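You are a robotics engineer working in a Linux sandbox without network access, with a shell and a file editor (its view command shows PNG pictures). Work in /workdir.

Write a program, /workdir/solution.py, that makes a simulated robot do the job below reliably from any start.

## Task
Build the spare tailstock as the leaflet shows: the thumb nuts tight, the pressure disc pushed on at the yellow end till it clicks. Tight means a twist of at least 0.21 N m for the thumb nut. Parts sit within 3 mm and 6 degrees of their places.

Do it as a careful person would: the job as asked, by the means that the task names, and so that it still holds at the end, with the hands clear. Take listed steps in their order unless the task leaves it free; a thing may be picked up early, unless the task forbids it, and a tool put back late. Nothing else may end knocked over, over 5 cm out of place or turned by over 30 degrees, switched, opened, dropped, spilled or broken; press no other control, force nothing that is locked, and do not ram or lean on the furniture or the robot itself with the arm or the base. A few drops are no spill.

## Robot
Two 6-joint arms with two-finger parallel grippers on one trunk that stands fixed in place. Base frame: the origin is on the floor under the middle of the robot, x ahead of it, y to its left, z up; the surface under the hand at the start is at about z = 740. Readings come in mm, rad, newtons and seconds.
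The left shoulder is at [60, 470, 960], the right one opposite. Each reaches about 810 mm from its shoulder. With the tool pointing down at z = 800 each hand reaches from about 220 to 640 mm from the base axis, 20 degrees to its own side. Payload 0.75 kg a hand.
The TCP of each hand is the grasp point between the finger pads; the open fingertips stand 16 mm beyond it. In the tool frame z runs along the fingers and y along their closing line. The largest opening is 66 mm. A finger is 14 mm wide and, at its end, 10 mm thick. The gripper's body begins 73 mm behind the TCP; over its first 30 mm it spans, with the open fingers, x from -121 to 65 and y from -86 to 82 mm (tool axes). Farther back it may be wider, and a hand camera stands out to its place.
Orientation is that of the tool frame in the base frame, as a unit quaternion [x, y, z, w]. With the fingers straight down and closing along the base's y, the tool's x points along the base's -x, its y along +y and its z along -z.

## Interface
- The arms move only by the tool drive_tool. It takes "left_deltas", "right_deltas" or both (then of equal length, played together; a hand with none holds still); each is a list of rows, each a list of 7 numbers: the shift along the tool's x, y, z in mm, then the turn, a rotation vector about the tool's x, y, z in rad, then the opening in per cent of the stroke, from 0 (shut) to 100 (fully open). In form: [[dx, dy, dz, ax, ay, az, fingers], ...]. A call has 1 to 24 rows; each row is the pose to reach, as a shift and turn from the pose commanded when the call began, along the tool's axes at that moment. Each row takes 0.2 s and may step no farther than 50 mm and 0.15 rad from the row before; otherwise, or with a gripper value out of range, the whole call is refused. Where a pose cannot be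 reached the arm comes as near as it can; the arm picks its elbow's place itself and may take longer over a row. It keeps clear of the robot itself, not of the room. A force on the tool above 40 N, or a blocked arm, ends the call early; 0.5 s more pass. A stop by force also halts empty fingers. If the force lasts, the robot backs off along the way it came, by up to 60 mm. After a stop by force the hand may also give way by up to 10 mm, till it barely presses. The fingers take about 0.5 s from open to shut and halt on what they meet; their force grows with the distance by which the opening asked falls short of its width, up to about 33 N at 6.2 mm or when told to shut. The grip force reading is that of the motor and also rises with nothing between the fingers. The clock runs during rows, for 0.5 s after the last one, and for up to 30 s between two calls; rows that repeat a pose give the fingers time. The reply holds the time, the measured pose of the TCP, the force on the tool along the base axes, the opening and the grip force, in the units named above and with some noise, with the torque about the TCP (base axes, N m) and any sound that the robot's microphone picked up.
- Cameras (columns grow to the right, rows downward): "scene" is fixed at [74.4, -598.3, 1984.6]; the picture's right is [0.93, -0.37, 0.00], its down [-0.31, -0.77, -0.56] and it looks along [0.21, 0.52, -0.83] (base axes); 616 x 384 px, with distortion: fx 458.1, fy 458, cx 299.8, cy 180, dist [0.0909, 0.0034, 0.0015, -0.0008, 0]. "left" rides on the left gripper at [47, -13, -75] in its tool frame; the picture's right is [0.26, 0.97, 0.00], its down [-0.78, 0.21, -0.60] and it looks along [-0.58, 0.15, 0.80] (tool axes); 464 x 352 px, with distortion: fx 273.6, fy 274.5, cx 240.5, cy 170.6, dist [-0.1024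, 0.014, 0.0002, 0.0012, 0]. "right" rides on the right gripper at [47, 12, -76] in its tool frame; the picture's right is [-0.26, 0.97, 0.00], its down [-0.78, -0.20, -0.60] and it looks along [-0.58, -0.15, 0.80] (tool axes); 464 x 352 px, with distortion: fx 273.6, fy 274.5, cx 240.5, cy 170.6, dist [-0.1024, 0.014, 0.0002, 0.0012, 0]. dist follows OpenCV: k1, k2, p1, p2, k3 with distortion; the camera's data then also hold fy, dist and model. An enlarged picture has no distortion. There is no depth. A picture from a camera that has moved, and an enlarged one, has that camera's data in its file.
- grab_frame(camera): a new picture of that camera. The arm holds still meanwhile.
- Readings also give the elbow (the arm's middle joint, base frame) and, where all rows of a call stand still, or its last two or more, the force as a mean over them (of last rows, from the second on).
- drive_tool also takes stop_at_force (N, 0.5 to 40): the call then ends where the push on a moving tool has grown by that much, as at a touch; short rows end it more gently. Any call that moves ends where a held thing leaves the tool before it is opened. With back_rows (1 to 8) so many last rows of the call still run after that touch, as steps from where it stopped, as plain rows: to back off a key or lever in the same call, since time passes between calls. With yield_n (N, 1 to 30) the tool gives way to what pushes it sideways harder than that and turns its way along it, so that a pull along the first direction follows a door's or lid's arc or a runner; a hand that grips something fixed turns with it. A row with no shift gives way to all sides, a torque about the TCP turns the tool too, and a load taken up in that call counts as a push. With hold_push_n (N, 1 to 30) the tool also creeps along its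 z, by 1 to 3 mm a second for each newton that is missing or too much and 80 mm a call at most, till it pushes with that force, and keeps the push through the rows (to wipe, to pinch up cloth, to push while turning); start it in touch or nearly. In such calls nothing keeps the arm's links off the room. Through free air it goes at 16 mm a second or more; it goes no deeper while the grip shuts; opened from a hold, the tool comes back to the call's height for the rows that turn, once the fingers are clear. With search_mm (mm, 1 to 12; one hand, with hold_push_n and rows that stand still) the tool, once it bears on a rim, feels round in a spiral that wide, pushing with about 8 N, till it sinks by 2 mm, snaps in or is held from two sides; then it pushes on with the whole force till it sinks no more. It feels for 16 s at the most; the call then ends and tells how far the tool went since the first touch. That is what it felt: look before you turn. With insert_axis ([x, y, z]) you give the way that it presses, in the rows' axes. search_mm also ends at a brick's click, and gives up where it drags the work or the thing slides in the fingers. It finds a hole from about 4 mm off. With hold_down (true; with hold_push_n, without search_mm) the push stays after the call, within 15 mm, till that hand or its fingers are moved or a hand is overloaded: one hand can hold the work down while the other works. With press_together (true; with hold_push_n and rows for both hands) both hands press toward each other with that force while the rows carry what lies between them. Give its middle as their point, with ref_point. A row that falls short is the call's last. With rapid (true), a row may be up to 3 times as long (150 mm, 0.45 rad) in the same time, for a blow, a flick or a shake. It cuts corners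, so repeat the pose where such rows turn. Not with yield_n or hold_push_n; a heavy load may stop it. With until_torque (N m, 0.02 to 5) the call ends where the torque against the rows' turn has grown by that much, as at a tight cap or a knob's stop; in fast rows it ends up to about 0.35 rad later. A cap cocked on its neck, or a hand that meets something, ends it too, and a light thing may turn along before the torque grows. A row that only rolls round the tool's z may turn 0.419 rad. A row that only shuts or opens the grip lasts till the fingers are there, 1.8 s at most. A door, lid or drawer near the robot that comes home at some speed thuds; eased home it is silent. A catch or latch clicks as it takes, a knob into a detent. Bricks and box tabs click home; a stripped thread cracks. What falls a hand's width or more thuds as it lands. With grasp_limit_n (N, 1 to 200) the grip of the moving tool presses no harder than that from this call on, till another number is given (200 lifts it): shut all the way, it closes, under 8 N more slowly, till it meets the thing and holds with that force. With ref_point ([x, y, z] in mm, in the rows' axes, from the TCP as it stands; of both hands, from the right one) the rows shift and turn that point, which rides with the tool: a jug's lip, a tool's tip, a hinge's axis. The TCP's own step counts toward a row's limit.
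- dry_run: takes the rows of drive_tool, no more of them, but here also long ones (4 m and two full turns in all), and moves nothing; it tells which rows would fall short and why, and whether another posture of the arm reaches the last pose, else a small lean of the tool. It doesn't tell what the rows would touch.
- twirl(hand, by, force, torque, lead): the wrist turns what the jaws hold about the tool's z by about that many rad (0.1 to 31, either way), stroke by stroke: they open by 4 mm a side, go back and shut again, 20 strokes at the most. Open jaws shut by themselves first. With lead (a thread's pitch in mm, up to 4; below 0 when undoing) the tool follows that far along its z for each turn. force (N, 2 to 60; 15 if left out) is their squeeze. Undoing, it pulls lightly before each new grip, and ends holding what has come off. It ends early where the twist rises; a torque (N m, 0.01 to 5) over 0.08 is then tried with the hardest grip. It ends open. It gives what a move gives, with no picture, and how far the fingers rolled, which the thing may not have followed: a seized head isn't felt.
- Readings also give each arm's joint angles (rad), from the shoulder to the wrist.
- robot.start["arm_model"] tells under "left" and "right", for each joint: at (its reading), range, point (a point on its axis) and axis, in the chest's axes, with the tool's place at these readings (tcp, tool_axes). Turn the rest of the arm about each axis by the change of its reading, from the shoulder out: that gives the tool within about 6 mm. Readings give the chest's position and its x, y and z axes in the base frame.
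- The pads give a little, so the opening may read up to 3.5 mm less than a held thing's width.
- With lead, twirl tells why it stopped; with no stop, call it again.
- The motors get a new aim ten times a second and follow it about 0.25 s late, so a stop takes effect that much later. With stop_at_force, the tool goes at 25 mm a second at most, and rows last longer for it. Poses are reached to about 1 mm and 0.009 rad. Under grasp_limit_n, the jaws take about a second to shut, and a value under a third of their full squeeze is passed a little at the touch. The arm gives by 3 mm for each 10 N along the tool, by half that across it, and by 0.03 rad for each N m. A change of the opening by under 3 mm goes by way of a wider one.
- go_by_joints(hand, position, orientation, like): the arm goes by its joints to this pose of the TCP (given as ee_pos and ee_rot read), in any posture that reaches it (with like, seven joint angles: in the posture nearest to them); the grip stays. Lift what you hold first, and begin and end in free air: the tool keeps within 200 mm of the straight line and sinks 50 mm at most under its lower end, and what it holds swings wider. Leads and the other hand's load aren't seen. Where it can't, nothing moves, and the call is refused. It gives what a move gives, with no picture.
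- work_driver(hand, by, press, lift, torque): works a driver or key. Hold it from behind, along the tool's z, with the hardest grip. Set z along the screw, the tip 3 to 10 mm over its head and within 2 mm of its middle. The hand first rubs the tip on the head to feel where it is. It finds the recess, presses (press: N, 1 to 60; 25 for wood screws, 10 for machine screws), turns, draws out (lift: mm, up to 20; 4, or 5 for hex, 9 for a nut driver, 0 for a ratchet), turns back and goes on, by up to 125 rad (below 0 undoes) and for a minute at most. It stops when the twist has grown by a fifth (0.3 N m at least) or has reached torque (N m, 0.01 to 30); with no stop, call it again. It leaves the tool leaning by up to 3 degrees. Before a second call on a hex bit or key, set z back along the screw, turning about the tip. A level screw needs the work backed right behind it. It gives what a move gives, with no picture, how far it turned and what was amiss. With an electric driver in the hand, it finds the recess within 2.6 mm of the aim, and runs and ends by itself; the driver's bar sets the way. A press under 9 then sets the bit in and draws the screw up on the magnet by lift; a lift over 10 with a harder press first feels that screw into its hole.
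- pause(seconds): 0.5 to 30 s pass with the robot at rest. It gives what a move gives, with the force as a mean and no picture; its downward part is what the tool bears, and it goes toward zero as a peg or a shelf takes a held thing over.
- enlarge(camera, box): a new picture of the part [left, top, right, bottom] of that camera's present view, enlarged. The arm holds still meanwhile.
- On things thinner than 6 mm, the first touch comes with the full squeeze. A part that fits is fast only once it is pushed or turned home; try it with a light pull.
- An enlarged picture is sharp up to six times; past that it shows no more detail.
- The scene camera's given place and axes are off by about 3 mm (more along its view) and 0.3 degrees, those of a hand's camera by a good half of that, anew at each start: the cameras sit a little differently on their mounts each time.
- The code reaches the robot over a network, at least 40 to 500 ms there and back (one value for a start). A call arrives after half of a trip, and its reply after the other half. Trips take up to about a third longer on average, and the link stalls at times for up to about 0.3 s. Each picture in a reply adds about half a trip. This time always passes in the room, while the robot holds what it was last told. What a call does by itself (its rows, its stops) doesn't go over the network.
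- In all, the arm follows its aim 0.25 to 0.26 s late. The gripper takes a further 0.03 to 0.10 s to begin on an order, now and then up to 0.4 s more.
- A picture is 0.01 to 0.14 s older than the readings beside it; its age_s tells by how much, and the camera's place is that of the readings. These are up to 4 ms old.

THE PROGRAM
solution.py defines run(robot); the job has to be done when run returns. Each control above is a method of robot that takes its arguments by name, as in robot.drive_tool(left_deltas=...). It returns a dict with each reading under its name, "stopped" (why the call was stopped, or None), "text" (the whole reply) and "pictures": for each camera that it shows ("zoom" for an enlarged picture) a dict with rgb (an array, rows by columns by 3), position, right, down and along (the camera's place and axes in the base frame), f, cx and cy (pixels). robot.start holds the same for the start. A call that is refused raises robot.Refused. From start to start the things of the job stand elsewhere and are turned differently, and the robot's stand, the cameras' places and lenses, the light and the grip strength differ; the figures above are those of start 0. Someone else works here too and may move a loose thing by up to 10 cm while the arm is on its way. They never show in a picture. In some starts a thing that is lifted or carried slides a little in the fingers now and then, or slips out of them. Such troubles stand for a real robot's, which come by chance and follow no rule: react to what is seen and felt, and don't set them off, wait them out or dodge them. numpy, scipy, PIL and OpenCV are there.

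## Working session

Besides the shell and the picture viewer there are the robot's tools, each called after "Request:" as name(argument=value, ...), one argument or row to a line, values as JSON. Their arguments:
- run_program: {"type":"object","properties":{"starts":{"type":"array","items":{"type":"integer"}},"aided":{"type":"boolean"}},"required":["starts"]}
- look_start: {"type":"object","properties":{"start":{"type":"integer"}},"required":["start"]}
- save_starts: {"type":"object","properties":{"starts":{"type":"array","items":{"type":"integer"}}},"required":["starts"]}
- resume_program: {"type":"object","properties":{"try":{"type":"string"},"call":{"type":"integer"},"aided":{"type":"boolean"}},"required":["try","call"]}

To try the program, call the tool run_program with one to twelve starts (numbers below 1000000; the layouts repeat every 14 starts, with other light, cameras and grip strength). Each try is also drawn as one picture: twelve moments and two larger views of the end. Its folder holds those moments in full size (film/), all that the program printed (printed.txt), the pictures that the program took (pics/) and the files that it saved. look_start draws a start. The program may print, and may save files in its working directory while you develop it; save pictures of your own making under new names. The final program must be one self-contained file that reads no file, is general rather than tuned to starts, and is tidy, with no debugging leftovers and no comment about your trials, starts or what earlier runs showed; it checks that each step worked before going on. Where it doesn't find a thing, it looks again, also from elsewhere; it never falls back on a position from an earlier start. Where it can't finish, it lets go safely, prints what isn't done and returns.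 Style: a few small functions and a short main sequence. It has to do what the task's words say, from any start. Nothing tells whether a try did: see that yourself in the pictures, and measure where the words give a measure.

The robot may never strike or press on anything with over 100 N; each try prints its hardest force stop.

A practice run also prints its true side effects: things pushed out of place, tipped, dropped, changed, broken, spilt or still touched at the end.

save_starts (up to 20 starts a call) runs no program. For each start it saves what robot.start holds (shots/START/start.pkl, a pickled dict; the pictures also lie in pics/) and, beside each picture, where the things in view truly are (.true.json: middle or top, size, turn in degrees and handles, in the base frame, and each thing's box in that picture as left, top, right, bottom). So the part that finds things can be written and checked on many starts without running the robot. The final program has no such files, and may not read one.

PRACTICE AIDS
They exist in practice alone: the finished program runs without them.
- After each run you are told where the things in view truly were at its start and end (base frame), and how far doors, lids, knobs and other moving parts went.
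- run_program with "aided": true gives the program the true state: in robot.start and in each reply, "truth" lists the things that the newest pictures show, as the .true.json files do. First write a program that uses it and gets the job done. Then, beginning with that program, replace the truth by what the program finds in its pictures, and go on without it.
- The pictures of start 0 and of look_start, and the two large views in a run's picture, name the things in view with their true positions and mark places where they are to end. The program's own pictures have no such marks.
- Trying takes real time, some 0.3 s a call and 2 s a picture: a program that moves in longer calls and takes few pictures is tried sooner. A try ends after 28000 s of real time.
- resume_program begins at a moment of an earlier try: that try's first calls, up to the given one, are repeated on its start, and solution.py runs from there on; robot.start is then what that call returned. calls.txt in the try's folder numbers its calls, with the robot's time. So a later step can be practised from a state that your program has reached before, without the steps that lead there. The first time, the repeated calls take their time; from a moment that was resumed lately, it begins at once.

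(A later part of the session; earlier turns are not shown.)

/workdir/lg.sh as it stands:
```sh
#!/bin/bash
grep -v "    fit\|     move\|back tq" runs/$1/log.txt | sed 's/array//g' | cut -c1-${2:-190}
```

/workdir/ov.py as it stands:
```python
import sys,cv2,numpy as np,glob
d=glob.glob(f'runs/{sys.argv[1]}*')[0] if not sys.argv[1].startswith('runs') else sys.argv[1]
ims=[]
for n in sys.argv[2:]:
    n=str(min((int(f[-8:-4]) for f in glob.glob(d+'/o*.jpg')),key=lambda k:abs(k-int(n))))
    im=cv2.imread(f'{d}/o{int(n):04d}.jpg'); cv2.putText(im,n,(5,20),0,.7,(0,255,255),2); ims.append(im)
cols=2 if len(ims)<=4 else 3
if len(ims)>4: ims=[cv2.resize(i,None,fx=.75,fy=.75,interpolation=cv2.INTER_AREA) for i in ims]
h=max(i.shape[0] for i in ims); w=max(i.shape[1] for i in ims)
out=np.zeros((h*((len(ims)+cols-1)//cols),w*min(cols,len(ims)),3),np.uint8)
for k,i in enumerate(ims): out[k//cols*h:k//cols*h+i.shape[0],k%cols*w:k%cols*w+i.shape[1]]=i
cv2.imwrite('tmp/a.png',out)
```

View /workdir/tmp/a.png

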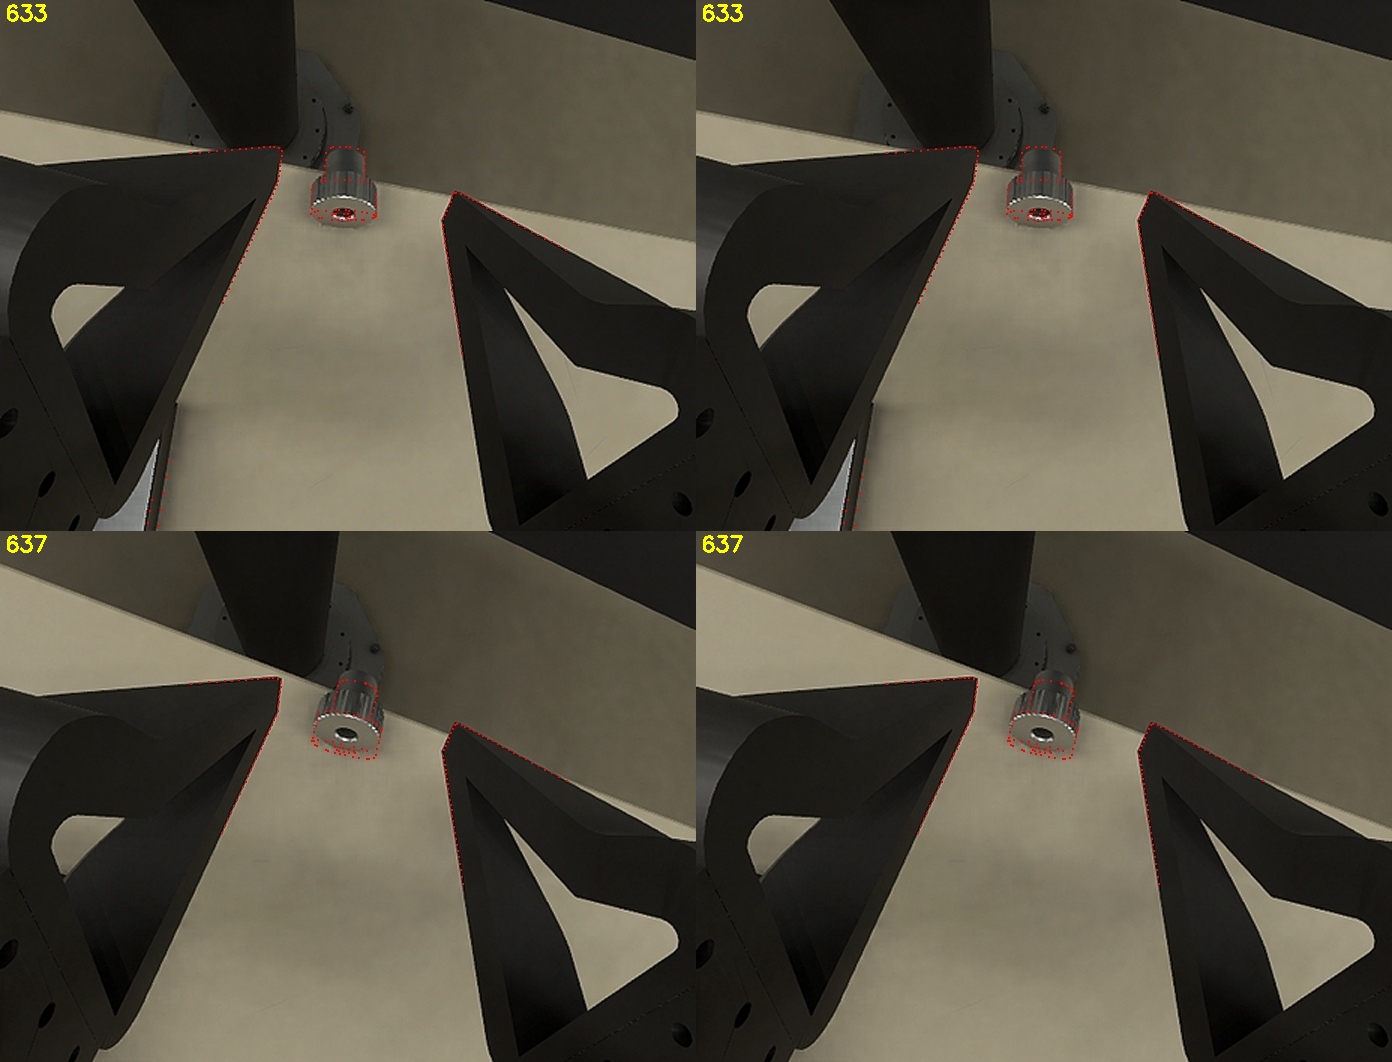

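```bash
cd /workdir; grep -H "SLIPPED" runs/02*/log.txt | cut -c1-150; for s in 6; do ./lg.sh 026_start$s 200 | sed -n '/===== 9 /,$p' | grep -v "roll \|wind" | head -70; done
```

```text
runs/026_start1/log.txt:[153 303s] SLIPPED shell from [ 511. -185.  790.] at [ 491. -131.  906.] w 0.3 rows 11
runs/026_start9/log.txt:[106 288s] SLIPPED shell from [346. 137. 759.] at [347. 137. 791.] w 0.0 rows 6
runs/026_start9/log.txt:[499 1308s] SLIPPED nut from [341. 151. 801.] at [367. 109. 920.] w 0.0 rows 14
runs/026_start9/log.txt:[535 1418s] SLIPPED nut from [338. 150. 771.] at [339. 149. 803.] w 0.0 rows 6
[297 677s] ===== 9 a thumb nut real 766 errors [ 0.4 -0.4  0.3 -0.3 -1.3 -1.9] [ 0.3 -0.  -0.2  0.5 -2.2  1. ]
[299 689s] inspect nut left [ 218. -114.  754.] -> [(([ 225.1, -122.3,  753.5]), 1.0)]
[303 713s] inspect nut right [ 292. -295.  754.] -> [(([ 301.6, -303.3,  753.5]), 1.0)]
[303 713s] take nut right at [ 302. -303.  754.] tool z [-0. -0. -1.] cost 4.1 relay [320. -10. 740.]
[310 735s]   taken True width 26.8 of 27.2
[321 770s] inspect nut left [320.  -9. 754.] -> [(([318.9,  -9.2, 753.5]), 1.0)]
[321 770s] take nut left at [319.  -9. 754.] tool z [-0. -0. -1.] cost 2.1 relay None
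[327 786s]   taken True width 26.9 of 27.2
[336 802s]   mounted True [ 0.25 -0.18  8.03  0.19 -0.61 -0.23] tool [ 0.72  0.05 39.25] q6 -1.11 w 26.9 F [-7.4, 5.3, 1.6] [-0.21, -0.31, -0.03]
[412 930s]   SEATED True [ 0.47  0.21  0.82  0.32 -0.56 -0.3 ] tool [ 2.1  -0.96 76.75] q6 2.00 w 35.1 F [6.9, -5.6, -0.2] [0.18, 0.33, 0.03]
[412 930s] ===== 10 a thumb nut real 1015 errors [ 0.3 -0.4  0.3 -0.3 -1.3 -1.9] [ 0.3 -0.1 -0.2  0.5 -2.1  1. ]
[414 942s] inspect nut left [ 225. -122.  754.] -> [(([ 225.2, -123.2,  753.5]), 1.0)]
[414 942s] take nut left at [ 225. -123.  754.] tool z [ 0.04 -0.17 -0.98] cost 4.7 relay None
[415 949s] TEXT drive_tool ["left hand out of reach, approached as far as the arm can: row 1 (row 1: the arm would meet the robot's body; short by 4.0 mm and 0.0 rad)"]
[417 951s] TEXT drive_tool ["left hand out of reach, approached as far as the arm can: row 1 (row 1: the arm would meet the robot's body; short by 37.0 mm and 0.035 rad)"]
[418 952s] TEXT drive_tool ["left hand out of reach, approached as far as the arm can: row 1 (row 1: the arm would meet the robot's body; short by 23.0 mm and 0.017 rad)"]
[419 953s] TEXT drive_tool ["left hand out of reach, approached as far as the arm can: row 3 (row 3: the arm would meet the robot's body; short by 5.0 mm and 0.017 rad)"]
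[420 955s] TEXT drive_tool ["left hand out of reach, approached as far as the arm can: row 5 (row 5: the arm would meet the robot's body; short by 9.0 mm and 0.017 rad)"]
[421 956s] TEXT drive_tool ["left hand out of reach, approached as far as the arm can: row 1 (row 1: the arm would meet the robot's body; short by 19.0 mm and 0.017 rad)"]
[424 961s]   taken False width 34.8 of 27.2
[427 971s] TEXT drive_tool ['left hand out of reach, approached as far as the arm can: row 1 (row 1: joint 2 at its end (1 is at the shoulder); short by 18.0 mm and 0.035 rad)']
[428 971s] inspect nut left [ 225. -123.  754.] -> [(([ 232.6, -128.2,  752.4]), 0.3)]
[429 980s] REFUSED go_by_joints it found no way there; nothing moved
[430 985s] TEXT drive_tool ["left hand out of reach, approached as far as the arm can: row 20 (row 20: the arm would meet the robot's body; short by 38.0 mm and 0.0 rad)"]
[431 985s] inspect nut left [ 233. -128.  752.] -> []
[438 1008s] search [ 233. -128.  752.] [('nut', (([ 237., -128.,  754.]), -0.0))]
[439 1020s] TEXT drive_tool ["right hand out of reach, approached as far as the arm can: row 20 (row 20: the arm would meet the robot's body; short by 28.0 mm and 0.0 rad)"]
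[440 1020s] inspect nut right [ 237. -128.  754.] -> [(([ 233.6, -128.4,  752.4]), 0.3)]
[440 1020s] take nut right at [ 234. -128.  752.] tool z [ 0.56 -0.18 -0.81] cost 5.2 relay [330. -10. 740.]
[441 1028s] TEXT drive_tool ["right hand out of reach, approached as far as the arm can: row 1 (row 1: the arm would meet the robot's body; short by 26.0 mm and 0.017 rad)"]
[443 1030s] TEXT drive_tool ["right hand out of reach, approached as far as the arm can: row 1 (row 1: the arm would meet the robot's body; short by 13.0 mm and 0.017 rad)"]
[444 1030s] TEXT drive_tool ["right hand out of reach, approached as far as the arm can: row 1 (row 1: the arm would meet the robot's body; short by 13.0 mm and 0.017 rad)"]
[445 1032s] TEXT drive_tool ["right hand out of reach, approached as far as the arm can: row 1 (row 1: the arm would meet the robot's body; short by 13.0 mm and 0.017 rad)"]
[446 1032s] TEXT drive_tool ["right hand out of reach, approached as far as the arm can: row 1 (row 1: the arm would meet the robot's body; short by 14.0 mm and 0.017 rad)"]
[447 1033s] TEXT drive_tool ["right hand out of reach, approached as far as the arm can: row 1 (row 1: the arm would meet the robot's body; short by 15.0 mm and 0.017 rad)"]
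[450 1038s]   taken False width 34.9 of 27.2
[452 1047s] TEXT drive_tool ["right hand out of reach, approached as far as the arm can: row 4 (row 4: the arm would meet the robot's body; short by 7.0 mm and 0.0 rad)"]
[453 1047s] inspect nut right [ 234. -129.  752.] -> [(([ 233.4, -128.1,  752.4]), 0.3)]
[453 1047s] take nut right at [ 233. -128.  752.] tool z [ 0.56 -0.18 -0.81] cost 5.2 relay [330. -10. 740.]
[454 1056s] TEXT drive_tool ["right hand out of reach, approached as far as the arm can: row 1 (row 1: the arm would meet the robot's body; short by 24.0 mm and 0.017 rad)"]
[456 1058s] TEXT drive_tool ["right hand out of reach, approached as far as the arm can: row 1 (row 1: the arm would meet the robot's body; short by 13.0 mm and 0.017 rad)"]
[457 1058s] TEXT drive_tool ["right hand out of reach, approached as far as the arm can: row 1 (row 1: the arm would meet the robot's body; short by 12.0 mm and 0.017 rad)"]
[458 1060s] TEXT drive_tool ["right hand out of reach, approached as far as the arm can: row 1 (row 1: the arm would meet the robot's body; short by 13.0 mm and 0.017 rad)"]
[459 1060s] TEXT drive_tool ["right hand out of reach, approached as far as the arm can: row 1 (row 1: the arm would meet the robot's body; short by 14.0 mm and 0.017 rad)"]
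[460 1061s] TEXT drive_tool ["right hand out of reach, approached as far as the arm can: row 1 (row 1: the arm would meet the robot's body; short by 14.0 mm and 0.017 rad)"]
[463 1066s]   taken False width 34.9 of 27.2
[466 1077s] TEXT drive_tool ["right hand out of reach, approached as far as the arm can: row 3 (row 3: the arm would meet the robot's body; short by 16.0 mm and 0.0 rad)"]
[467 1077s] inspect nut right [ 234. -128.  752.] -> [(([ 233.7, -128.2,  752.5]), 0.3)]
[467 1077s] take nut right at [ 234. -128.  752.] tool z [ 0.57 -0.18 -0.8 ] cost 5.2 relay [330. -10. 740.]
[468 1087s] TEXT drive_tool ["right hand out of reach, approached as far as the arm can: row 1 (row 1: the arm would meet the robot's body; short by 43.0 mm and 0.017 rad)"]
[470 1088s] TEXT drive_tool ["right hand out of reach, approached as far as the arm can: row 1 (row 1: the arm would meet the robot's body; short by 14.0 mm and 0.017 rad)"]
[471 1089s] TEXT drive_tool ["right hand out of reach, approached as far as the arm can: row 1 (row 1: the arm would meet the robot's body; short by 14.0 mm and 0.017 rad)"]
[472 1090s] TEXT drive_tool ["right hand out of reach, approached as far as the arm can: row 1 (row 1: the arm would meet the robot's body; short by 14.0 mm and 0.017 rad)"]
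[473 1091s] TEXT drive_tool ["right hand out of reach, approached as far as the arm can: row 1 (row 1: the arm would meet the robot's body; short by 14.0 mm and 0.017 rad)"]
[474 1092s] TEXT drive_tool ["right hand out of reach, approached as far as the arm can: row 1 (row 1: the arm would meet the robot's body; short by 14.0 mm and 0.017 rad)"]
[477 1097s]   taken False width 35.0 of 27.2
[480 1107s] TEXT drive_tool ["right hand out of reach, approached as far as the arm can: row 3 (row 3: the arm would meet the robot's body; short by 31.0 mm and 0.017 rad)"]
[481 1107s] inspect nut right [ 233. -128.  752.] -> [(([ 233.7, -128.1,  752.5]), 0.3)]
[481 1107s] take nut right at [ 234. -128.  752.] tool z [ 0.57 -0.18 -0.8 ] cost 5.2 relay [330. -10. 740.]
[482 1115s] TEXT drive_tool ["right hand out of reach, approached as far as the arm can: row 1 (row 1: the arm would meet the robot's body; short by 42.0 mm and 0.052 rad)"]
[484 1117s] TEXT drive_tool ["right hand out of reach, approached as far as the arm can: row 1 (row 1: the arm would meet the robot's body; short by 13.0 mm and 0.035 rad)"]
[485 1118s] TEXT drive_tool ["right hand out of reach, approached as far as the arm can: row 1 (row 1: the arm would meet the robot's body; short by 14.0 mm and 0.035 rad)"]
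[486 1119s] TEXT drive_tool ["right hand out of reach, approached as far as the arm can: row 1 (row 1: the arm would meet the robot's body; short by 14.0 mm and 0.035 rad)"]
[487 1120s] TEXT drive_tool ["right hand out of reach, approached as far as the arm can: row 1 (row 1: the arm would meet the robot's body; short by 15.0 mm and 0.035 rad)"]
[488 1121s] TEXT drive_tool ["right hand out of reach, approached as far as the arm can: row 1 (row 1: the arm would meet the robot's body; short by 16.0 mm and 0.035 rad)"]
[491 1126s]   taken False width 35.0 of 27.2
[494 1135s] TEXT drive_tool ["right hand out of reach, approached as far as the arm can: row 2 (row 2: the arm would meet the robot's body; short by 9.0 mm and 0.035 rad)"]
[495 1135s] inspect nut right [ 233. -129.  752.] -> [(([ 233.4, -128.4,  752.5]), 0.3)]
[495 1135s] take nut right at [ 233. -128.  753.] tool z [ 0.57 -0.18 -0.8 ] cost 5.2 relay [330. -10. 740.]
[496 1143s] TEXT drive_tool ["right hand out of reach, approached as far as the arm can: row 1 (row 1: the arm would meet the robot's body; short by 42.0 mm and 0.052 rad)"]
```

```bash
cd /workdir; ls shots | tr '\n' ' '; python3 -c "
import cv2, numpy as np
ims=[cv2.imread(f'shots/{s}/pics/000_scene.png') for s in (6,9,3,1)]
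cv2.imwrite('tmp/a.png',np.vstack([np.hstack(ims[:2]),np.hstack(ims[2:])]))"; grep -h "robot's body" runs/02[3-6]*/log.txt | wc -l;  grep -c "robot's body" runs/02[3-6]*/log.txt | grep -v ":0"; cat e5.py | head -40
```

```text
0 1 10 11 12 13 2 3 4 5 6 7 8 9 109
runs/024_start12/log.txt:3
runs/026_start13/log.txt:28
runs/026_start3/log.txt:1
runs/026_start5/log.txt:1
runs/026_start6/log.txt:70
runs/026_start8/log.txt:2
runs/026_start98/log.txt:4
def EXPERIMENT(robot):
    bench = Bench(robot)
    for arm in bench.arms:
        arm.park()
    tiles = [box((x - 145, x + 145), (y - 170, y + 170), [TABLE]) for x in (325, 585) for y in (-420, -110, 200, 510)]
    pics = [bench.camera.picture(tile) for tile in tiles]
    r = robot.grab_frame(camera='scene')
    save('survey.pkl', _pickle.dumps((pics, r.get('truth'), dump_state(bench))))
```

View /workdir/tmp/a.png

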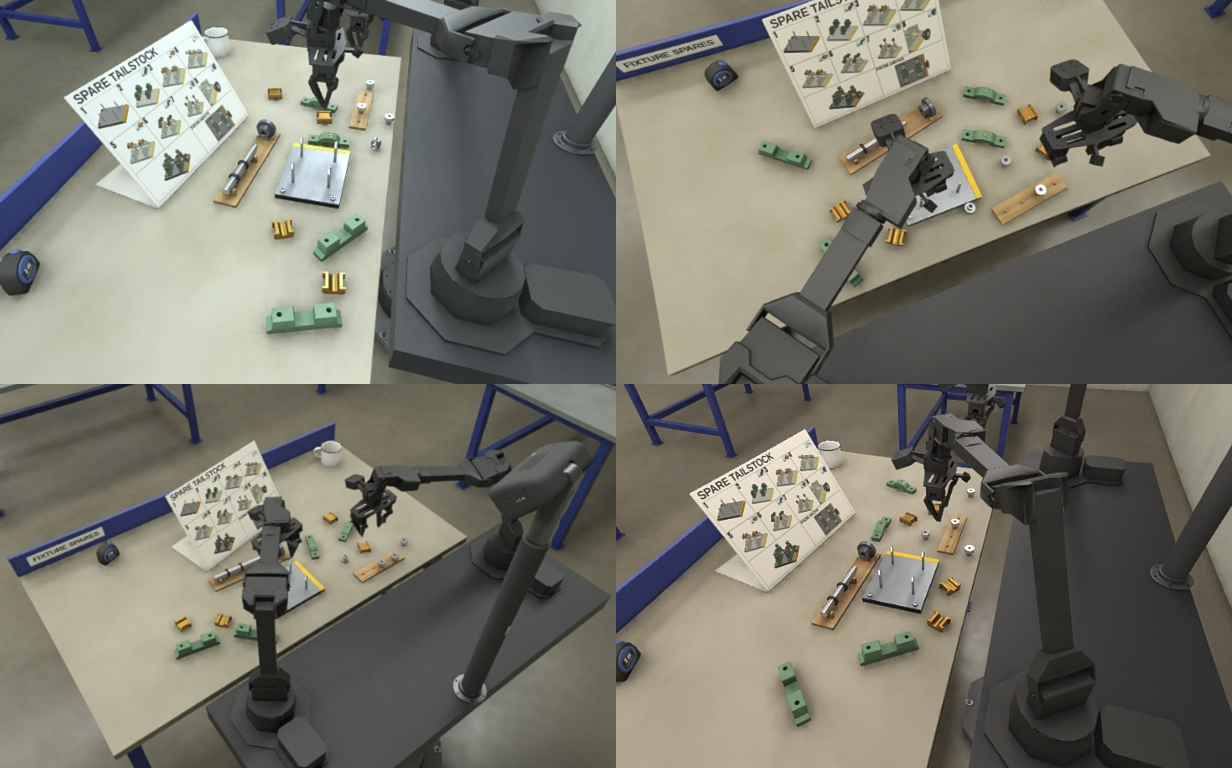

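```bash
cd /workdir; ./lg.sh 026_start13 220 | sed -n '/===== 10 /,$p' | grep -v "roll \|wind" | head -50; echo; ./lg.sh 026_start1 200 | sed -n '/===== 5 /,$p' | grep -v "roll \|wind" | head -50
```

```text
[457 917s] ===== 10 a thumb nut real 1008 errors [ 0.9  0.1 -0.4 -2.4  1.2 -1.9] [ 0.1  0.2 -0.4 -0.6  0.9  0.1]
[459 930s] inspect nut left [ 278. -188.  754.] -> [(([ 276.7, -194.1,  762.5]), 1.0)]
[459 930s] take nut left at [ 277. -194.  763.] tool z [ 0.35 -0.54 -0.77] cost 5.9 relay [300. 280. 740.]
[460 940s] TEXT drive_tool ["left hand out of reach, approached as far as the arm can: row 1 (row 1: the arm would meet the robot's body; short by 10.0 mm and 0.0 rad)"]
[462 941s] TEXT drive_tool ["left hand out of reach, approached as far as the arm can: row 1 (row 1: the arm would meet the robot's body; short by 23.0 mm and 0.017 rad)"]
[463 942s] TEXT drive_tool ["left hand out of reach, approached as far as the arm can: row 1 (row 1: the arm would meet the robot's body; short by 25.0 mm and 0.017 rad)"]
[464 942s] TEXT drive_tool ["left hand out of reach, approached as far as the arm can: row 1 (row 1: the arm would meet the robot's body; short by 23.0 mm and 0.017 rad)"]
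[465 943s] TEXT drive_tool ["left hand out of reach, approached as far as the arm can: row 1 (row 1: the arm would meet the robot's body; short by 24.0 mm and 0.017 rad)"]
[466 944s] TEXT drive_tool ["left hand out of reach, approached as far as the arm can: row 1 (row 1: the arm would meet the robot's body; short by 21.0 mm and 0.017 rad)"]
[469 948s]   taken False width 34.9 of 27.2
[473 960s] inspect nut left [ 277. -194.  763.] -> [(([ 276.7, -194. ,  762.5]), 1.0)]
[473 960s] take nut left at [ 277. -194.  763.] tool z [ 0.35 -0.54 -0.77] cost 5.9 relay [300. 280. 740.]
[474 969s] TEXT drive_tool ["left hand out of reach, approached as far as the arm can: row 2 (row 2: the arm would meet the robot's body; short by 17.0 mm and 0.0 rad)"]
[476 970s] TEXT drive_tool ["left hand out of reach, approached as far as the arm can: row 1 (row 1: the arm would meet the robot's body; short by 27.0 mm and 0.017 rad)"]
[477 971s] TEXT drive_tool ["left hand out of reach, approached as far as the arm can: row 1 (row 1: the arm would meet the robot's body; short by 22.0 mm and 0.017 rad)"]
[478 971s] TEXT drive_tool ["left hand out of reach, approached as far as the arm can: row 1 (row 1: the arm would meet the robot's body; short by 23.0 mm and 0.017 rad)"]
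[479 972s] TEXT drive_tool ["left hand out of reach, approached as far as the arm can: row 1 (row 1: the arm would meet the robot's body; short by 22.0 mm and 0.017 rad)"]
[480 973s] TEXT drive_tool ["left hand out of reach, approached as far as the arm can: row 1 (row 1: the arm would meet the robot's body; short by 23.0 mm and 0.017 rad)"]
[483 977s]   taken False width 34.9 of 27.2
[486 987s] TEXT drive_tool ["left hand out of reach, approached as far as the arm can: row 2 (row 2: the arm would meet the robot's body; short by 3.0 mm and 0.0 rad)"]
[487 987s] inspect nut left [ 276. -193.  763.] -> [(([ 276.8, -194. ,  762.5]), 1.0)]
[487 987s] take nut left at [ 277. -194.  763.] tool z [ 0.34 -0.55 -0.77] cost 5.9 relay [300. 280. 740.]
[488 997s] TEXT drive_tool ["left hand out of reach, approached as far as the arm can: row 1 (row 1: the arm would meet the robot's body; short by 33.0 mm and 0.017 rad)"]
[490 998s] TEXT drive_tool ["left hand out of reach, approached as far as the arm can: row 1 (row 1: the arm would meet the robot's body; short by 25.0 mm and 0.017 rad)"]
[491 999s] TEXT drive_tool ["left hand out of reach, approached as far as the arm can: row 1 (row 1: the arm would meet the robot's body; short by 33.0 mm and 0.017 rad)"]
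[492 1000s] TEXT drive_tool ["left hand out of reach, approached as far as the arm can: row 1 (row 1: the arm would meet the robot's body; short by 30.0 mm and 0.017 rad)"]
[493 1000s] TEXT drive_tool ["left hand out of reach, approached as far as the arm can: row 1 (row 1: the arm would meet the robot's body; short by 33.0 mm and 0.017 rad)"]
[494 1001s] TEXT drive_tool ["left hand out of reach, approached as far as the arm can: row 1 (row 1: the arm would meet the robot's body; short by 31.0 mm and 0.017 rad)"]
[497 1006s]   taken False width 35.0 of 27.2
[498 1013s] REFUSED go_by_joints it found no way there; nothing moved
[499 1015s] TEXT drive_tool ["left hand out of reach, approached as far as the arm can: row 4 (row 4: the arm would meet the robot's body; short by 5.0 mm and 0.0 rad)"]
[500 1015s] inspect nut left [ 277. -194.  763.] -> [(([ 276.9, -194.1,  762.5]), 1.0)]
[500 1015s] take nut left at [ 277. -194.  763.] tool z [ 0.1  -0.63 -0.77] cost 5.9 relay [300. 280. 740.]
[501 1025s] TEXT drive_tool ["left hand out of reach, approached as far as the arm can: row 1 (row 1: the arm would meet the robot's body; short by 30.0 mm and 0.105 rad)"]
[503 1026s] TEXT drive_tool ["left hand out of reach, approached as far as the arm can: row 1 (row 1: the arm would meet the robot's body; short by 27.0 mm and 0.052 rad)"]
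[504 1027s] TEXT drive_tool ["left hand out of reach, approached as far as the arm can: row 1 (row 1: the arm would meet the robot's body; short by 23.0 mm and 0.07 rad)"]
[505 1028s] TEXT drive_tool ["left hand out of reach, approached as far as the arm can: row 1 (row 1: the arm would meet the robot's body; short by 26.0 mm and 0.07 rad)"]
[506 1029s] TEXT drive_tool ["left hand out of reach, approached as far as the arm can: row 1 (row 1: the arm would meet the robot's body; short by 26.0 mm and 0.07 rad)"]
[507 1029s] TEXT drive_tool ["left hand out of reach, approached as far as the arm can: row 1 (row 1: the arm would meet the robot's body; short by 26.0 mm and 0.052 rad)"]
[510 1034s]   taken False width 35.0 of 27.2
[511 1042s] REFUSED go_by_joints it found no way there; nothing moved
[515 1056s] inspect nut left [ 276. -194.  763.] -> [(([ 276.6, -194.8,  762.5]), 1.0)]
[515 1056s] take nut left at [ 277. -195.  763.] tool z [ 0.3  -0.57 -0.77] cost 5.9 relay [300. 280. 740.]
[516 1065s] TEXT drive_tool ['left hand out of reach, approached as far as the arm can: row 3 (row 3: joint 6 at its end (1 is at the shoulder); short by 3.0 mm and 0.105 rad)']
[518 1066s] TEXT drive_tool ['left hand out of reach, approached as far as the arm can: row 1 (row 1: joint 6 at its end (1 is at the shoulder); short by 9.0 mm and 0.105 rad)']
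[519 1067s] TEXT drive_tool ['left hand out of reach, approached as far as the arm can: row 1 (row 1: joint 6 at its end (1 is at the shoulder); short by 8.0 mm and 0.087 rad)']
[520 1068s] TEXT drive_tool ['left hand out of reach, approached as far as the arm can: row 1 (row 1: joint 6 at its end (1 is at the shoulder); short by 8.0 mm and 0.087 rad)']
[521 1068s] TEXT drive_tool ['left hand out of reach, approached as far as the arm can: row 1 (row 1: joint 6 at its end (1 is at the shoulder); short by 9.0 mm and 0.087 rad)']
[522 1069s] TEXT drive_tool ['left hand out of reach, approached as far as the arm can: row 1 (row 1: joint 6 at its end (1 is at the shoulder); short by 9.0 mm and 0.087 rad)']
[525 1074s]   taken False width 35.1 of 27.2

[141 273s] ===== 5 an upper shell real 353 errors [ 0.3  0.   0.1 -0.2  0.   0.4] [ 0.2 -0.5  0.3  0.9 -2.   2.3]
[146 290s] inspect shell right [ 508. -195.  750.] -> [(([ 510.7, -181.3,  750.4]), -1.0)]
[146 290s] take shell right at [ 511. -181.  750.] tool z [ 0.15  0.4  -0.91] cost 5.4 relay None
[152 300s]   taken True width 34.5 of 34.3
[153 303s] STOPPED drive_tool stopped in row 8 (right hand): the held thing left the tool; the commanded pose is now the measured one
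[153 303s] SLIPPED shell from [ 511. -185.  790.] at [ 491. -131.  906.] w 0.3 rows 11
[155 305s] TEXT grab_frame ['taken']
[155 305s]   truth []
[158 311s] search [ 491. -131.  740.] [('shell', (([ 516., -188.,  750.]), 1.0))]
[160 318s] inspect shell right [ 442. -265.  750.] -> [(([ 442.7, -263.2,  750.4]), -1.0)]
[160 318s] take shell right at [ 443. -263.  750.] tool z [ 0.17 -0.39 -0.91] cost 5.6 relay None
[166 328s]   taken True width 34.3 of 34.3
[177 348s]   mounted True [ 1.25  0.41  0.74  0.26 -0.34 -0.13] tool [ 1.03 -2.87  4.25] q6 2.29 w 34.3 F [7.2, 7.0, 3.2] [-0.1, 0.08, 0.04]
[180 352s]   SEATED True [ 1.29  0.24  0.79  0.51 -0.06 -0.19] tool [  2.22 -12.38  43.58] q6 2.29 w 42.4 F [14.4, 15.1, 1.3] [-0.28, 0.17, 0.06]
[180 352s] ===== 6 an upper shell real 434 errors [ 0.4  0.   0.  -0.1  0.1  0.4] [ 0.2 -0.7  0.9  0.7 -2.5  2.2]
[183 359s] inspect shell right [ 517. -187.  750.] -> [(([ 517. , -185.4,  750.4]), 1.0)]
[183 359s] Not done: found no part for it that can be picked up
[185 366s] real time 452
```

```bash
cd /workdir; ./lg.sh 026_start3 220 | sed -n '/===== 13 /,$p' | grep -v "roll \|wind" | head -40; echo; ./lg.sh 026_start10 220 | sed -n '/===== 12 /,$p' | grep -v "roll \|wind" | head -24;  echo; ./lg.sh 026_start98 320 | grep -v "roll \|wind" | grep "survey\|search\|nut\|Not done" | tail -16
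```

```text
[458 953s] ===== 10 a thumb nut real 1057 errors [-0.2 -0.1  0.1  0.2  0.2 -3.3] [-0.7  0.1 -0.3  1.4  1.8 -0.2]
[463 978s] inspect nut right [254. -10. 754.] -> [(([252.4, -14.7, 753.6]), 0.0)]
[463 978s] take nut right at [252. -15. 754.] tool z [-0.15  0.55 -0.82] cost 8.0 relay [300. 110. 740.]
[484 1032s] inspect nut left [298. 111. 754.] -> [(([298.1, 112.5, 753.5]), 1.0)]
[484 1032s] take nut left at [298. 113. 754.] tool z [-0. -0. -1.] cost 2.1 relay None
[601 1206s] ===== 11 a thumb nut real 1289 errors [-0.2 -0.2  0.2  0.1  0.2 -3.2] [-0.6  0.2 -0.6  1.3  2.   0. ]
[606 1227s] inspect nut right [490. -36. 754.] -> []
[611 1240s] search [490. -36. 754.] [('nut', (([708., 116., 752.]), 0.3))]
[614 1251s] inspect nut right [489. -63. 754.] -> [(([491.2, -50.5, 753.5]), 1.0)]
[616 1259s] inspect nut right [491. -51. 754.] -> [(([489.8, -51.8, 753.5]), 1.0)]
[616 1259s] take nut right at [490. -52. 754.] tool z [ 0.08  0.25 -0.97] cost 5.6 relay [420. -10. 740.]
[636 1318s] inspect nut left [421.  -9. 754.] -> [(([420.3,  -8.8, 753.5]), 1.0)]
[636 1318s] take nut left at [420.  -9. 754.] tool z [ 0.04 -0.08 -1.  ] cost 3.4 relay None
[752 1486s] ===== 12 a thumb nut real 1507 errors [-0.1 -0.2  0.3  0.1  0.3 -3.2] [-0.5  0.1 -0.5  1.1  2.   0.1]
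[755 1495s] inspect nut left [708. 116. 752.] -> [(([706.1, 124.7, 752.4]), 0.3)]
[755 1495s] Not done: found no part for it that can be picked up
```

```bash
cd /workdir; ./lg.sh 026_start3 220 | grep -v "roll \|wind" | tail -32; echo; ./lg.sh 026_start10 220 | grep -v "roll \|wind" | awk '/STOPPED/{c++} c<8' | tail -22; ./lg.sh 026_start98 400 | grep "survey\|search"
```

```text
[777 1617s]   taken True width 27.0 of 27.2
[781 1626s] TEXT drive_tool ['the right wrist leant on something, up to 10 N']
[782 1628s] TEXT drive_tool ['the right wrist leant on something, up to 5 N']
[783 1630s] TEXT drive_tool ['the right wrist leant on something, up to 5 N']
[788 1648s] inspect nut left [336.   2. 754.] -> [(([333.7,   0.9, 753.5]), 1.0)]
[788 1648s] take nut left at [334.   1. 753.] tool z [-0. -0. -1.] cost 2.1 relay None
[794 1659s]   taken True width 27.0 of 27.2
[804 1678s]   mounted True [-0.02  0.43  7.45  0.3  -0.47 -0.07] tool [-0.04  0.26 38.22] q6 -1.36 w 27.0 F [-4.2, 3.2, 1.2] [-0.02, -0.12, 0.01]
[887 1805s]   SEATED False [-4.59  1.38 -0.64  2.51  8.15 -0.69] tool [-1.59  1.15 76.47] q6 2.80 w 35.1 F [4.3, -5.0, 0.9] [0.22, 0.19, 0.02]
[889 1808s] inspect nut left [395. 101. 825.] -> [(([395.9, 100. , 824.8]), 1.0)]
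[889 1808s] take nut left at [396. 100. 825.] tool z [-0.15  0.02 -0.99] cost 2.1 relay None
[891 1811s]   taken False width 38.3 of 27.2
[893 1814s] inspect nut left [396. 100. 825.] -> [(([396.1, 100.3, 824.8]), 1.0)]
[893 1814s] take nut left at [396. 100. 825.] tool z [-0.15  0.02 -0.99] cost 2.1 relay None
[895 1818s]   taken False width 38.3 of 27.2
[897 1820s] inspect nut left [396. 100. 825.] -> [(([395.5, 100.1, 824.7]), 1.0)]
[897 1820s] take nut left at [395. 100. 825.] tool z [-0.15  0.01 -0.99] cost 2.1 relay None
[899 1824s]   taken False width 38.1 of 27.2
[901 1826s] inspect nut left [395. 100. 825.] -> [(([395.1,  99.5, 824.6]), 1.0)]
[901 1826s] take nut left at [395. 100. 825.] tool z [-0.15 -0.   -0.99] cost 2.1 relay None
[903 1830s]   taken False width 38.5 of 27.2
[905 1833s] inspect nut left [395. 100. 825.] -> [(([396. , 100.3, 824.6]), 1.0)]
[905 1833s] take nut left at [396. 100. 825.] tool z [-0.15  0.   -0.99] cost 2.1 relay None
[907 1837s]   taken False width 38.4 of 27.2
[909 1839s] inspect nut left [396. 100. 825.] -> [(([395.7, 100.4, 824.6]), 1.0)]
[909 1839s] take nut left at [396. 100. 825.] tool z [-0.15 -0.01 -0.99] cost 2.1 relay None
[911 1844s]   taken False width 38.4 of 27.2
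[913 1847s] inspect nut left [396. 100. 825.] -> [(([395.7, 100.5, 824.6]), 1.0)]
[913 1847s] take nut left at [396. 101. 825.] tool z [-0.15  0.   -0.99] cost 2.1 relay None
[915 1853s]   taken False width 38.5 of 27.2
[915 1853s] Not done: it does not go into its place
[919 1870s] real time 1798

[635 1199s] take nut right at [431. -51. 823.] tool z [ 0.2  -0.05 -0.98] cost 2.2 relay None
[637 1204s]   taken False width 38.2 of 27.2
[639 1207s] inspect nut right [431. -51. 823.] -> [(([432. , -50.4, 823.3]), 1.0)]
[639 1207s] take nut right at [432. -50. 823.] tool z [ 0.2  -0.03 -0.98] cost 2.2 relay None
[641 1212s]   taken False width 38.4 of 27.2
[643 1216s] inspect nut right [432. -50. 823.] -> [(([474.3, -57.6, 753.7]), 0.0)]
[645 1227s] inspect nut right [ 498. -434.  754.] -> [(([ 496. , -423.6,  753.5]), 1.0)]
[645 1227s] take nut right at [ 496. -424.  754.] tool z [ 0.  0. -1.] cost 2.2 relay None
[651 1243s]   taken True width 27.1 of 27.2
[662 1267s]   sweep 3.5 short [ 1.4  0.7 11.7]
[663 1270s] STOPPED drive_tool stopped in row 15 (right hand): the force on the tool passed its limit at 40 N (the readings are from after the stop); the commanded pose is now the measured one
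[664 1272s]   sweep 5 short [1.4 1.1 9.2]
[676 1294s]   sweep 3.5 short [ 2.4  2.2 21.6]
[677 1297s] STOPPED drive_tool stopped in row 12 (right hand): the force on the tool passed its limit at 40 N (the readings are from after the stop); the commanded pose is now the measured one
[678 1299s]   sweep 5 short [ 3.8  3.6 23.4]
[679 1302s] STOPPED drive_tool stopped in row 15 (right hand): the force on the tool passed its limit at 40 N (the readings are from after the stop); the commanded pose is now the measured one
[691 1321s] STOPPED drive_tool stopped in row 6 (right hand): the force on the tool passed its limit at 47 N (the readings are from after the stop); the commanded pose is now the measured one
[692 1322s] STOPPED drive_tool stopped in row 7 (right hand): the force on the tool passed its limit at 40 N (the readings are from after the stop); the commanded pose is now the measured one
[692 1322s]   sweep 3.5 short [ 3.7  2.  23. ]
[693 1324s] STOPPED drive_tool stopped in row 3 (right hand): the force on the tool passed its limit at 40 N (the readings are from after the stop); the commanded pose is now the measured one
[694 1326s] STOPPED drive_tool stopped in row 6 (right hand): the force on the tool passed its limit at 40 N (the readings are from after the stop); the commanded pose is now the measured one
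[694 1326s]   sweep 5 short [ 4.1  2.3 23.7]
[13 15s] survey pla[433 153] spi[571 199] nut[ 339 -116] blo[297 216] blo[493 381] cap[ 477 -248] cap[599 -71] she[ 448 -188]F she[ 475 -108]F she[372 598] she[336 357] dis[566  83]S spi[573 242]S nut[ 303 -319] nut[248  -5]S nut[491 -29]S missing ['nut']
[30 78s] search [420.  50. 740.] [('nut', (([486., -62., 754.]), 0.0))]
[611 1240s] search [490. -36. 754.] [('nut', (([708., 116., 752.]), 0.3))]
```

```bash
cd /workdir; ./lg.sh 026_start10 200 | sed -n '/===== 11 /,$p' | grep -v "roll \|wind" | head -12; grep -A12 "wind True" runs/026_start10/log.txt | tail -13 | cut -c1-220; echo; ./lg.sh 026_start98 200 | sed -n '/===== 9 /,$p' | grep -v "roll \|wind" | head -24
```

```text
[520 1023s] ===== 11 a thumb nut real 1207 errors [-1.6  0.5 -0.6  4.   2.  -2. ] [ 1.5  0.2 -0.  -3.4  1.3 -0.8]
[522 1030s] inspect nut right [ 226. -245.  754.] -> [(([ 225.4, -245.5,  753.5]), 1.0)]
[522 1030s] take nut right at [ 225. -246.  754.] tool z [ 0.  0. -1.] cost 2.2 relay None
[528 1042s]   taken True width 27.1 of 27.2
[539 1061s]   mounted True [ 0.93  0.39  6.52 -0.13 -1.48 -0.06] tool [ 1.98 -0.17 36.78] q6 -2.04 w 27.0 F [-4.1, -3.2, -1.0] [0.16, -0.18, -0.02]
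[633 1195s]   SEATED False [  6.16  -2.95  -2.41  -5.66 -10.21   1.64] tool [ 0.55 -0.23 80.85] q6 1.00 w 35.5 F [-8.1, -8.3, -5.0] [0.26, -0.13, -0.03]
[635 1199s] inspect nut right [431. -52. 823.] -> [(([431.3, -50.5, 823.4]), 1.0)]
[635 1199s] take nut right at [431. -51. 823.] tool z [ 0.2  -0.05 -0.98] cost 2.2 relay None
[637 1204s]   taken False width 38.2 of 27.2
[639 1207s] inspect nut right [431. -51. 823.] -> [(([432. , -50.4, 823.3]), 1.0)]
[639 1207s] take nut right at [432. -50. 823.] tool z [ 0.2  -0.03 -0.98] cost 2.2 relay None
[641 1212s]   taken False width 38.4 of 27.2
[630 1192s]     wind True -2.20:0.05(26.6,0.1) -2.00:0.05(26.5,0.5) -1.80:0.09(26.5,0.7) -1.60:0.01(26.6,0.3) -1.41:0.10(26.6,0.2) -1.20:0.07(26.6,0.6) -1.01:0.04(26.6,0.2) -0.81:0.05(26.6,0.3) -0.61:0.05(26.6,0.3) -0.40
[632 1195s]       move r 4 by [ 1.  -0.6 45. ] miss [-0.4  0.5  1.2] dq [ -2 -31 -91   0 122   3] mq [ 0 -1 -2  3  2 -1] shift [1.2 0.8 0.2] F [-8.1, -8.3, -5.0] R 577
[633 1195s]     fit plate 0.82/115 moved [0.06 0.98 0.79] 0.2
[633 1195s]     fit nut 0.68/59 moved [ 1.96 -1.14  0.25] 1.3
[633 1195s]     fit nut 0.71/57 moved [ 4.34 -2.47 -1.28] 7.9
[633 1195s]     fit nut 0.73/48 moved [ 5.28 -3.18 -2.99] 10.1
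[633 1195s]   SEATED False [  6.16  -2.95  -2.41  -5.66 -10.21   1.64] tool [ 0.55 -0.23 80.85] q6 1.00 w 35.5 F [-8.1, -8.3, -5.0] [0.26, -0.13, -0.03]
[634 1199s]       move r 3 by [-12.3   6.7   5.6] miss [0.3 0.3 0.3] dq [ 114  -72  130 -255 -101  219] mq [-2  1 -3  7  1 -9] shift [ 0.9  0.9 -0. ] F [12.0, 15.6, 2.5] R 565
[635 1199s]     fit nut 0.60/55 moved [ 0.27  0.36 -0.34] 5.0
[635 1199s]     fit plate 0.82/72 moved [ 0.88 -0.43  0.03] 0.1
[635 1199s]     fit spindle rest 0.78/71 moved [ 0.67  4.17 -0.71] 0.1
[635 1199s] inspect nut right [431. -52. 823.] -> [(array([431.3, -50.5, 823.4]), 1.0)]
[635 1199s] take nut right at [431. -51. 823.] tool z [ 0.2  -0.05 -0.98] cost 2.2 relay None

[320 698s] ===== 9 a thumb nut real 805 errors [-0.3 -0.2  0.2  0.2  0.2 -3.2] [-0.7  0.1 -0.4  1.5  1.8 -0.2]
[326 727s] inspect nut right [ 303. -319.  754.] -> [(([ 305.5, -320.1,  753.5]), 1.0)]
[326 727s] take nut right at [ 306. -320.  754.] tool z [ 0.06 -0.06 -1.  ] cost 5.3 relay [300.  40. 740.]
[332 745s]   taken True width 26.6 of 27.2
[344 782s] inspect nut left [301.  41. 754.] -> [(([299.6,  41. , 753.5]), 1.0)]
[344 782s] take nut left at [300.  41. 754.] tool z [ 0.  0. -1.] cost 2.1 relay None
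[350 798s]   taken True width 25.9 of 27.2
[360 815s]   mounted True [ 0.56  0.41  7.4   0.49 -0.92 -0.21] tool [ 0.65  0.32 37.23] q6 -1.04 w 25.9 F [-0.5, 0.8, 3.3] [-0.12, -0.1, 0.01]
[458 953s]   SEATED True [ 0.41  0.4   0.31  0.72 -0.36 -0.16] tool [ 0.2  -0.56 77.17] q6 2.00 w 34.9 F [7.3, -3.6, -0.4] [0.25, 0.23, -0.02]
[458 953s] ===== 10 a thumb nut real 1057 errors [-0.2 -0.1  0.1  0.2  0.2 -3.3] [-0.7  0.1 -0.3  1.4  1.8 -0.2]
[463 978s] inspect nut right [254. -10. 754.] -> [(([252.4, -14.7, 753.6]), 0.0)]
[463 978s] take nut right at [252. -15. 754.] tool z [-0.15  0.55 -0.82] cost 8.0 relay [300. 110. 740.]
[470 996s]   taken True width 26.9 of 27.2
[471 1002s] TEXT drive_tool ["right hand out of reach, approached as far as the arm can: row 23 (row 23: the arm would meet the robot's body; short by 16.0 mm and 0.0 rad)"]
[472 1002s] TEXT drive_tool ["right hand out of reach, approached as far as the arm can: row 1 (row 1: the arm would meet the robot's body; short by 13.0 mm and 0.017 rad)"]
[474 1004s] TEXT drive_tool ["right hand out of reach, approached as far as the arm can: row 1 (row 1: the arm would meet the robot's body; short by 19.0 mm and 0.017 rad)"]
[475 1005s] TEXT drive_tool ["right hand out of reach, approached as far as the arm can: row 1 (row 1: the arm would meet the robot's body; short by 40.0 mm and 0.017 rad)"]
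[484 1032s] inspect nut left [298. 111. 754.] -> [(([298.1, 112.5, 753.5]), 1.0)]
[484 1032s] take nut left at [298. 113. 754.] tool z [-0. -0. -1.] cost 2.1 relay None
[490 1048s]   taken True width 26.6 of 27.2
[501 1064s]   mounted True [ 0.3   0.2   7.7   0.18 -0.41 -0.01] tool [ 0.51  0.17 38.28] q6 -1.16 w 26.6 F [1.3, -0.5, 8.5] [0.41, 0.37, -0.05]
[601 1206s]   SEATED True [-0.19  0.2   1.06  0.75  0.18 -0.05] tool [-1.54 -0.36 75.53] q6 2.20 w 35.1 F [1.0, -0.9, -2.4] [0.12, 0.04, 0.0]
[601 1206s] ===== 11 a thumb nut real 1289 errors [-0.2 -0.2  0.2  0.1  0.2 -3.2] [-0.6  0.2 -0.6  1.3  2.   0. ]
[606 1227s] inspect nut right [490. -36. 754.] -> []
```

```bash
cd /workdir; python3 ov.py 026_start10 633 624 ; cp tmp/a.png tmp/b.png; python3 ov.py 026_start98 606 610 614 755; ls runs/026_start98 | grep -v "^[ops][0-9]" | tr '\n' ' '
```

```text
c0030.state c0050.state c0071.state c0092.state c0115.state c0135.state c0187.state c0231.state c0275.state c0320.state c0458.state c0601.state c0752.state c0758_end.state calls.txt end.png end_scene.png film film.png log.txt moves.pkl pics printed.txt solution.py truth_end.pkl 
```

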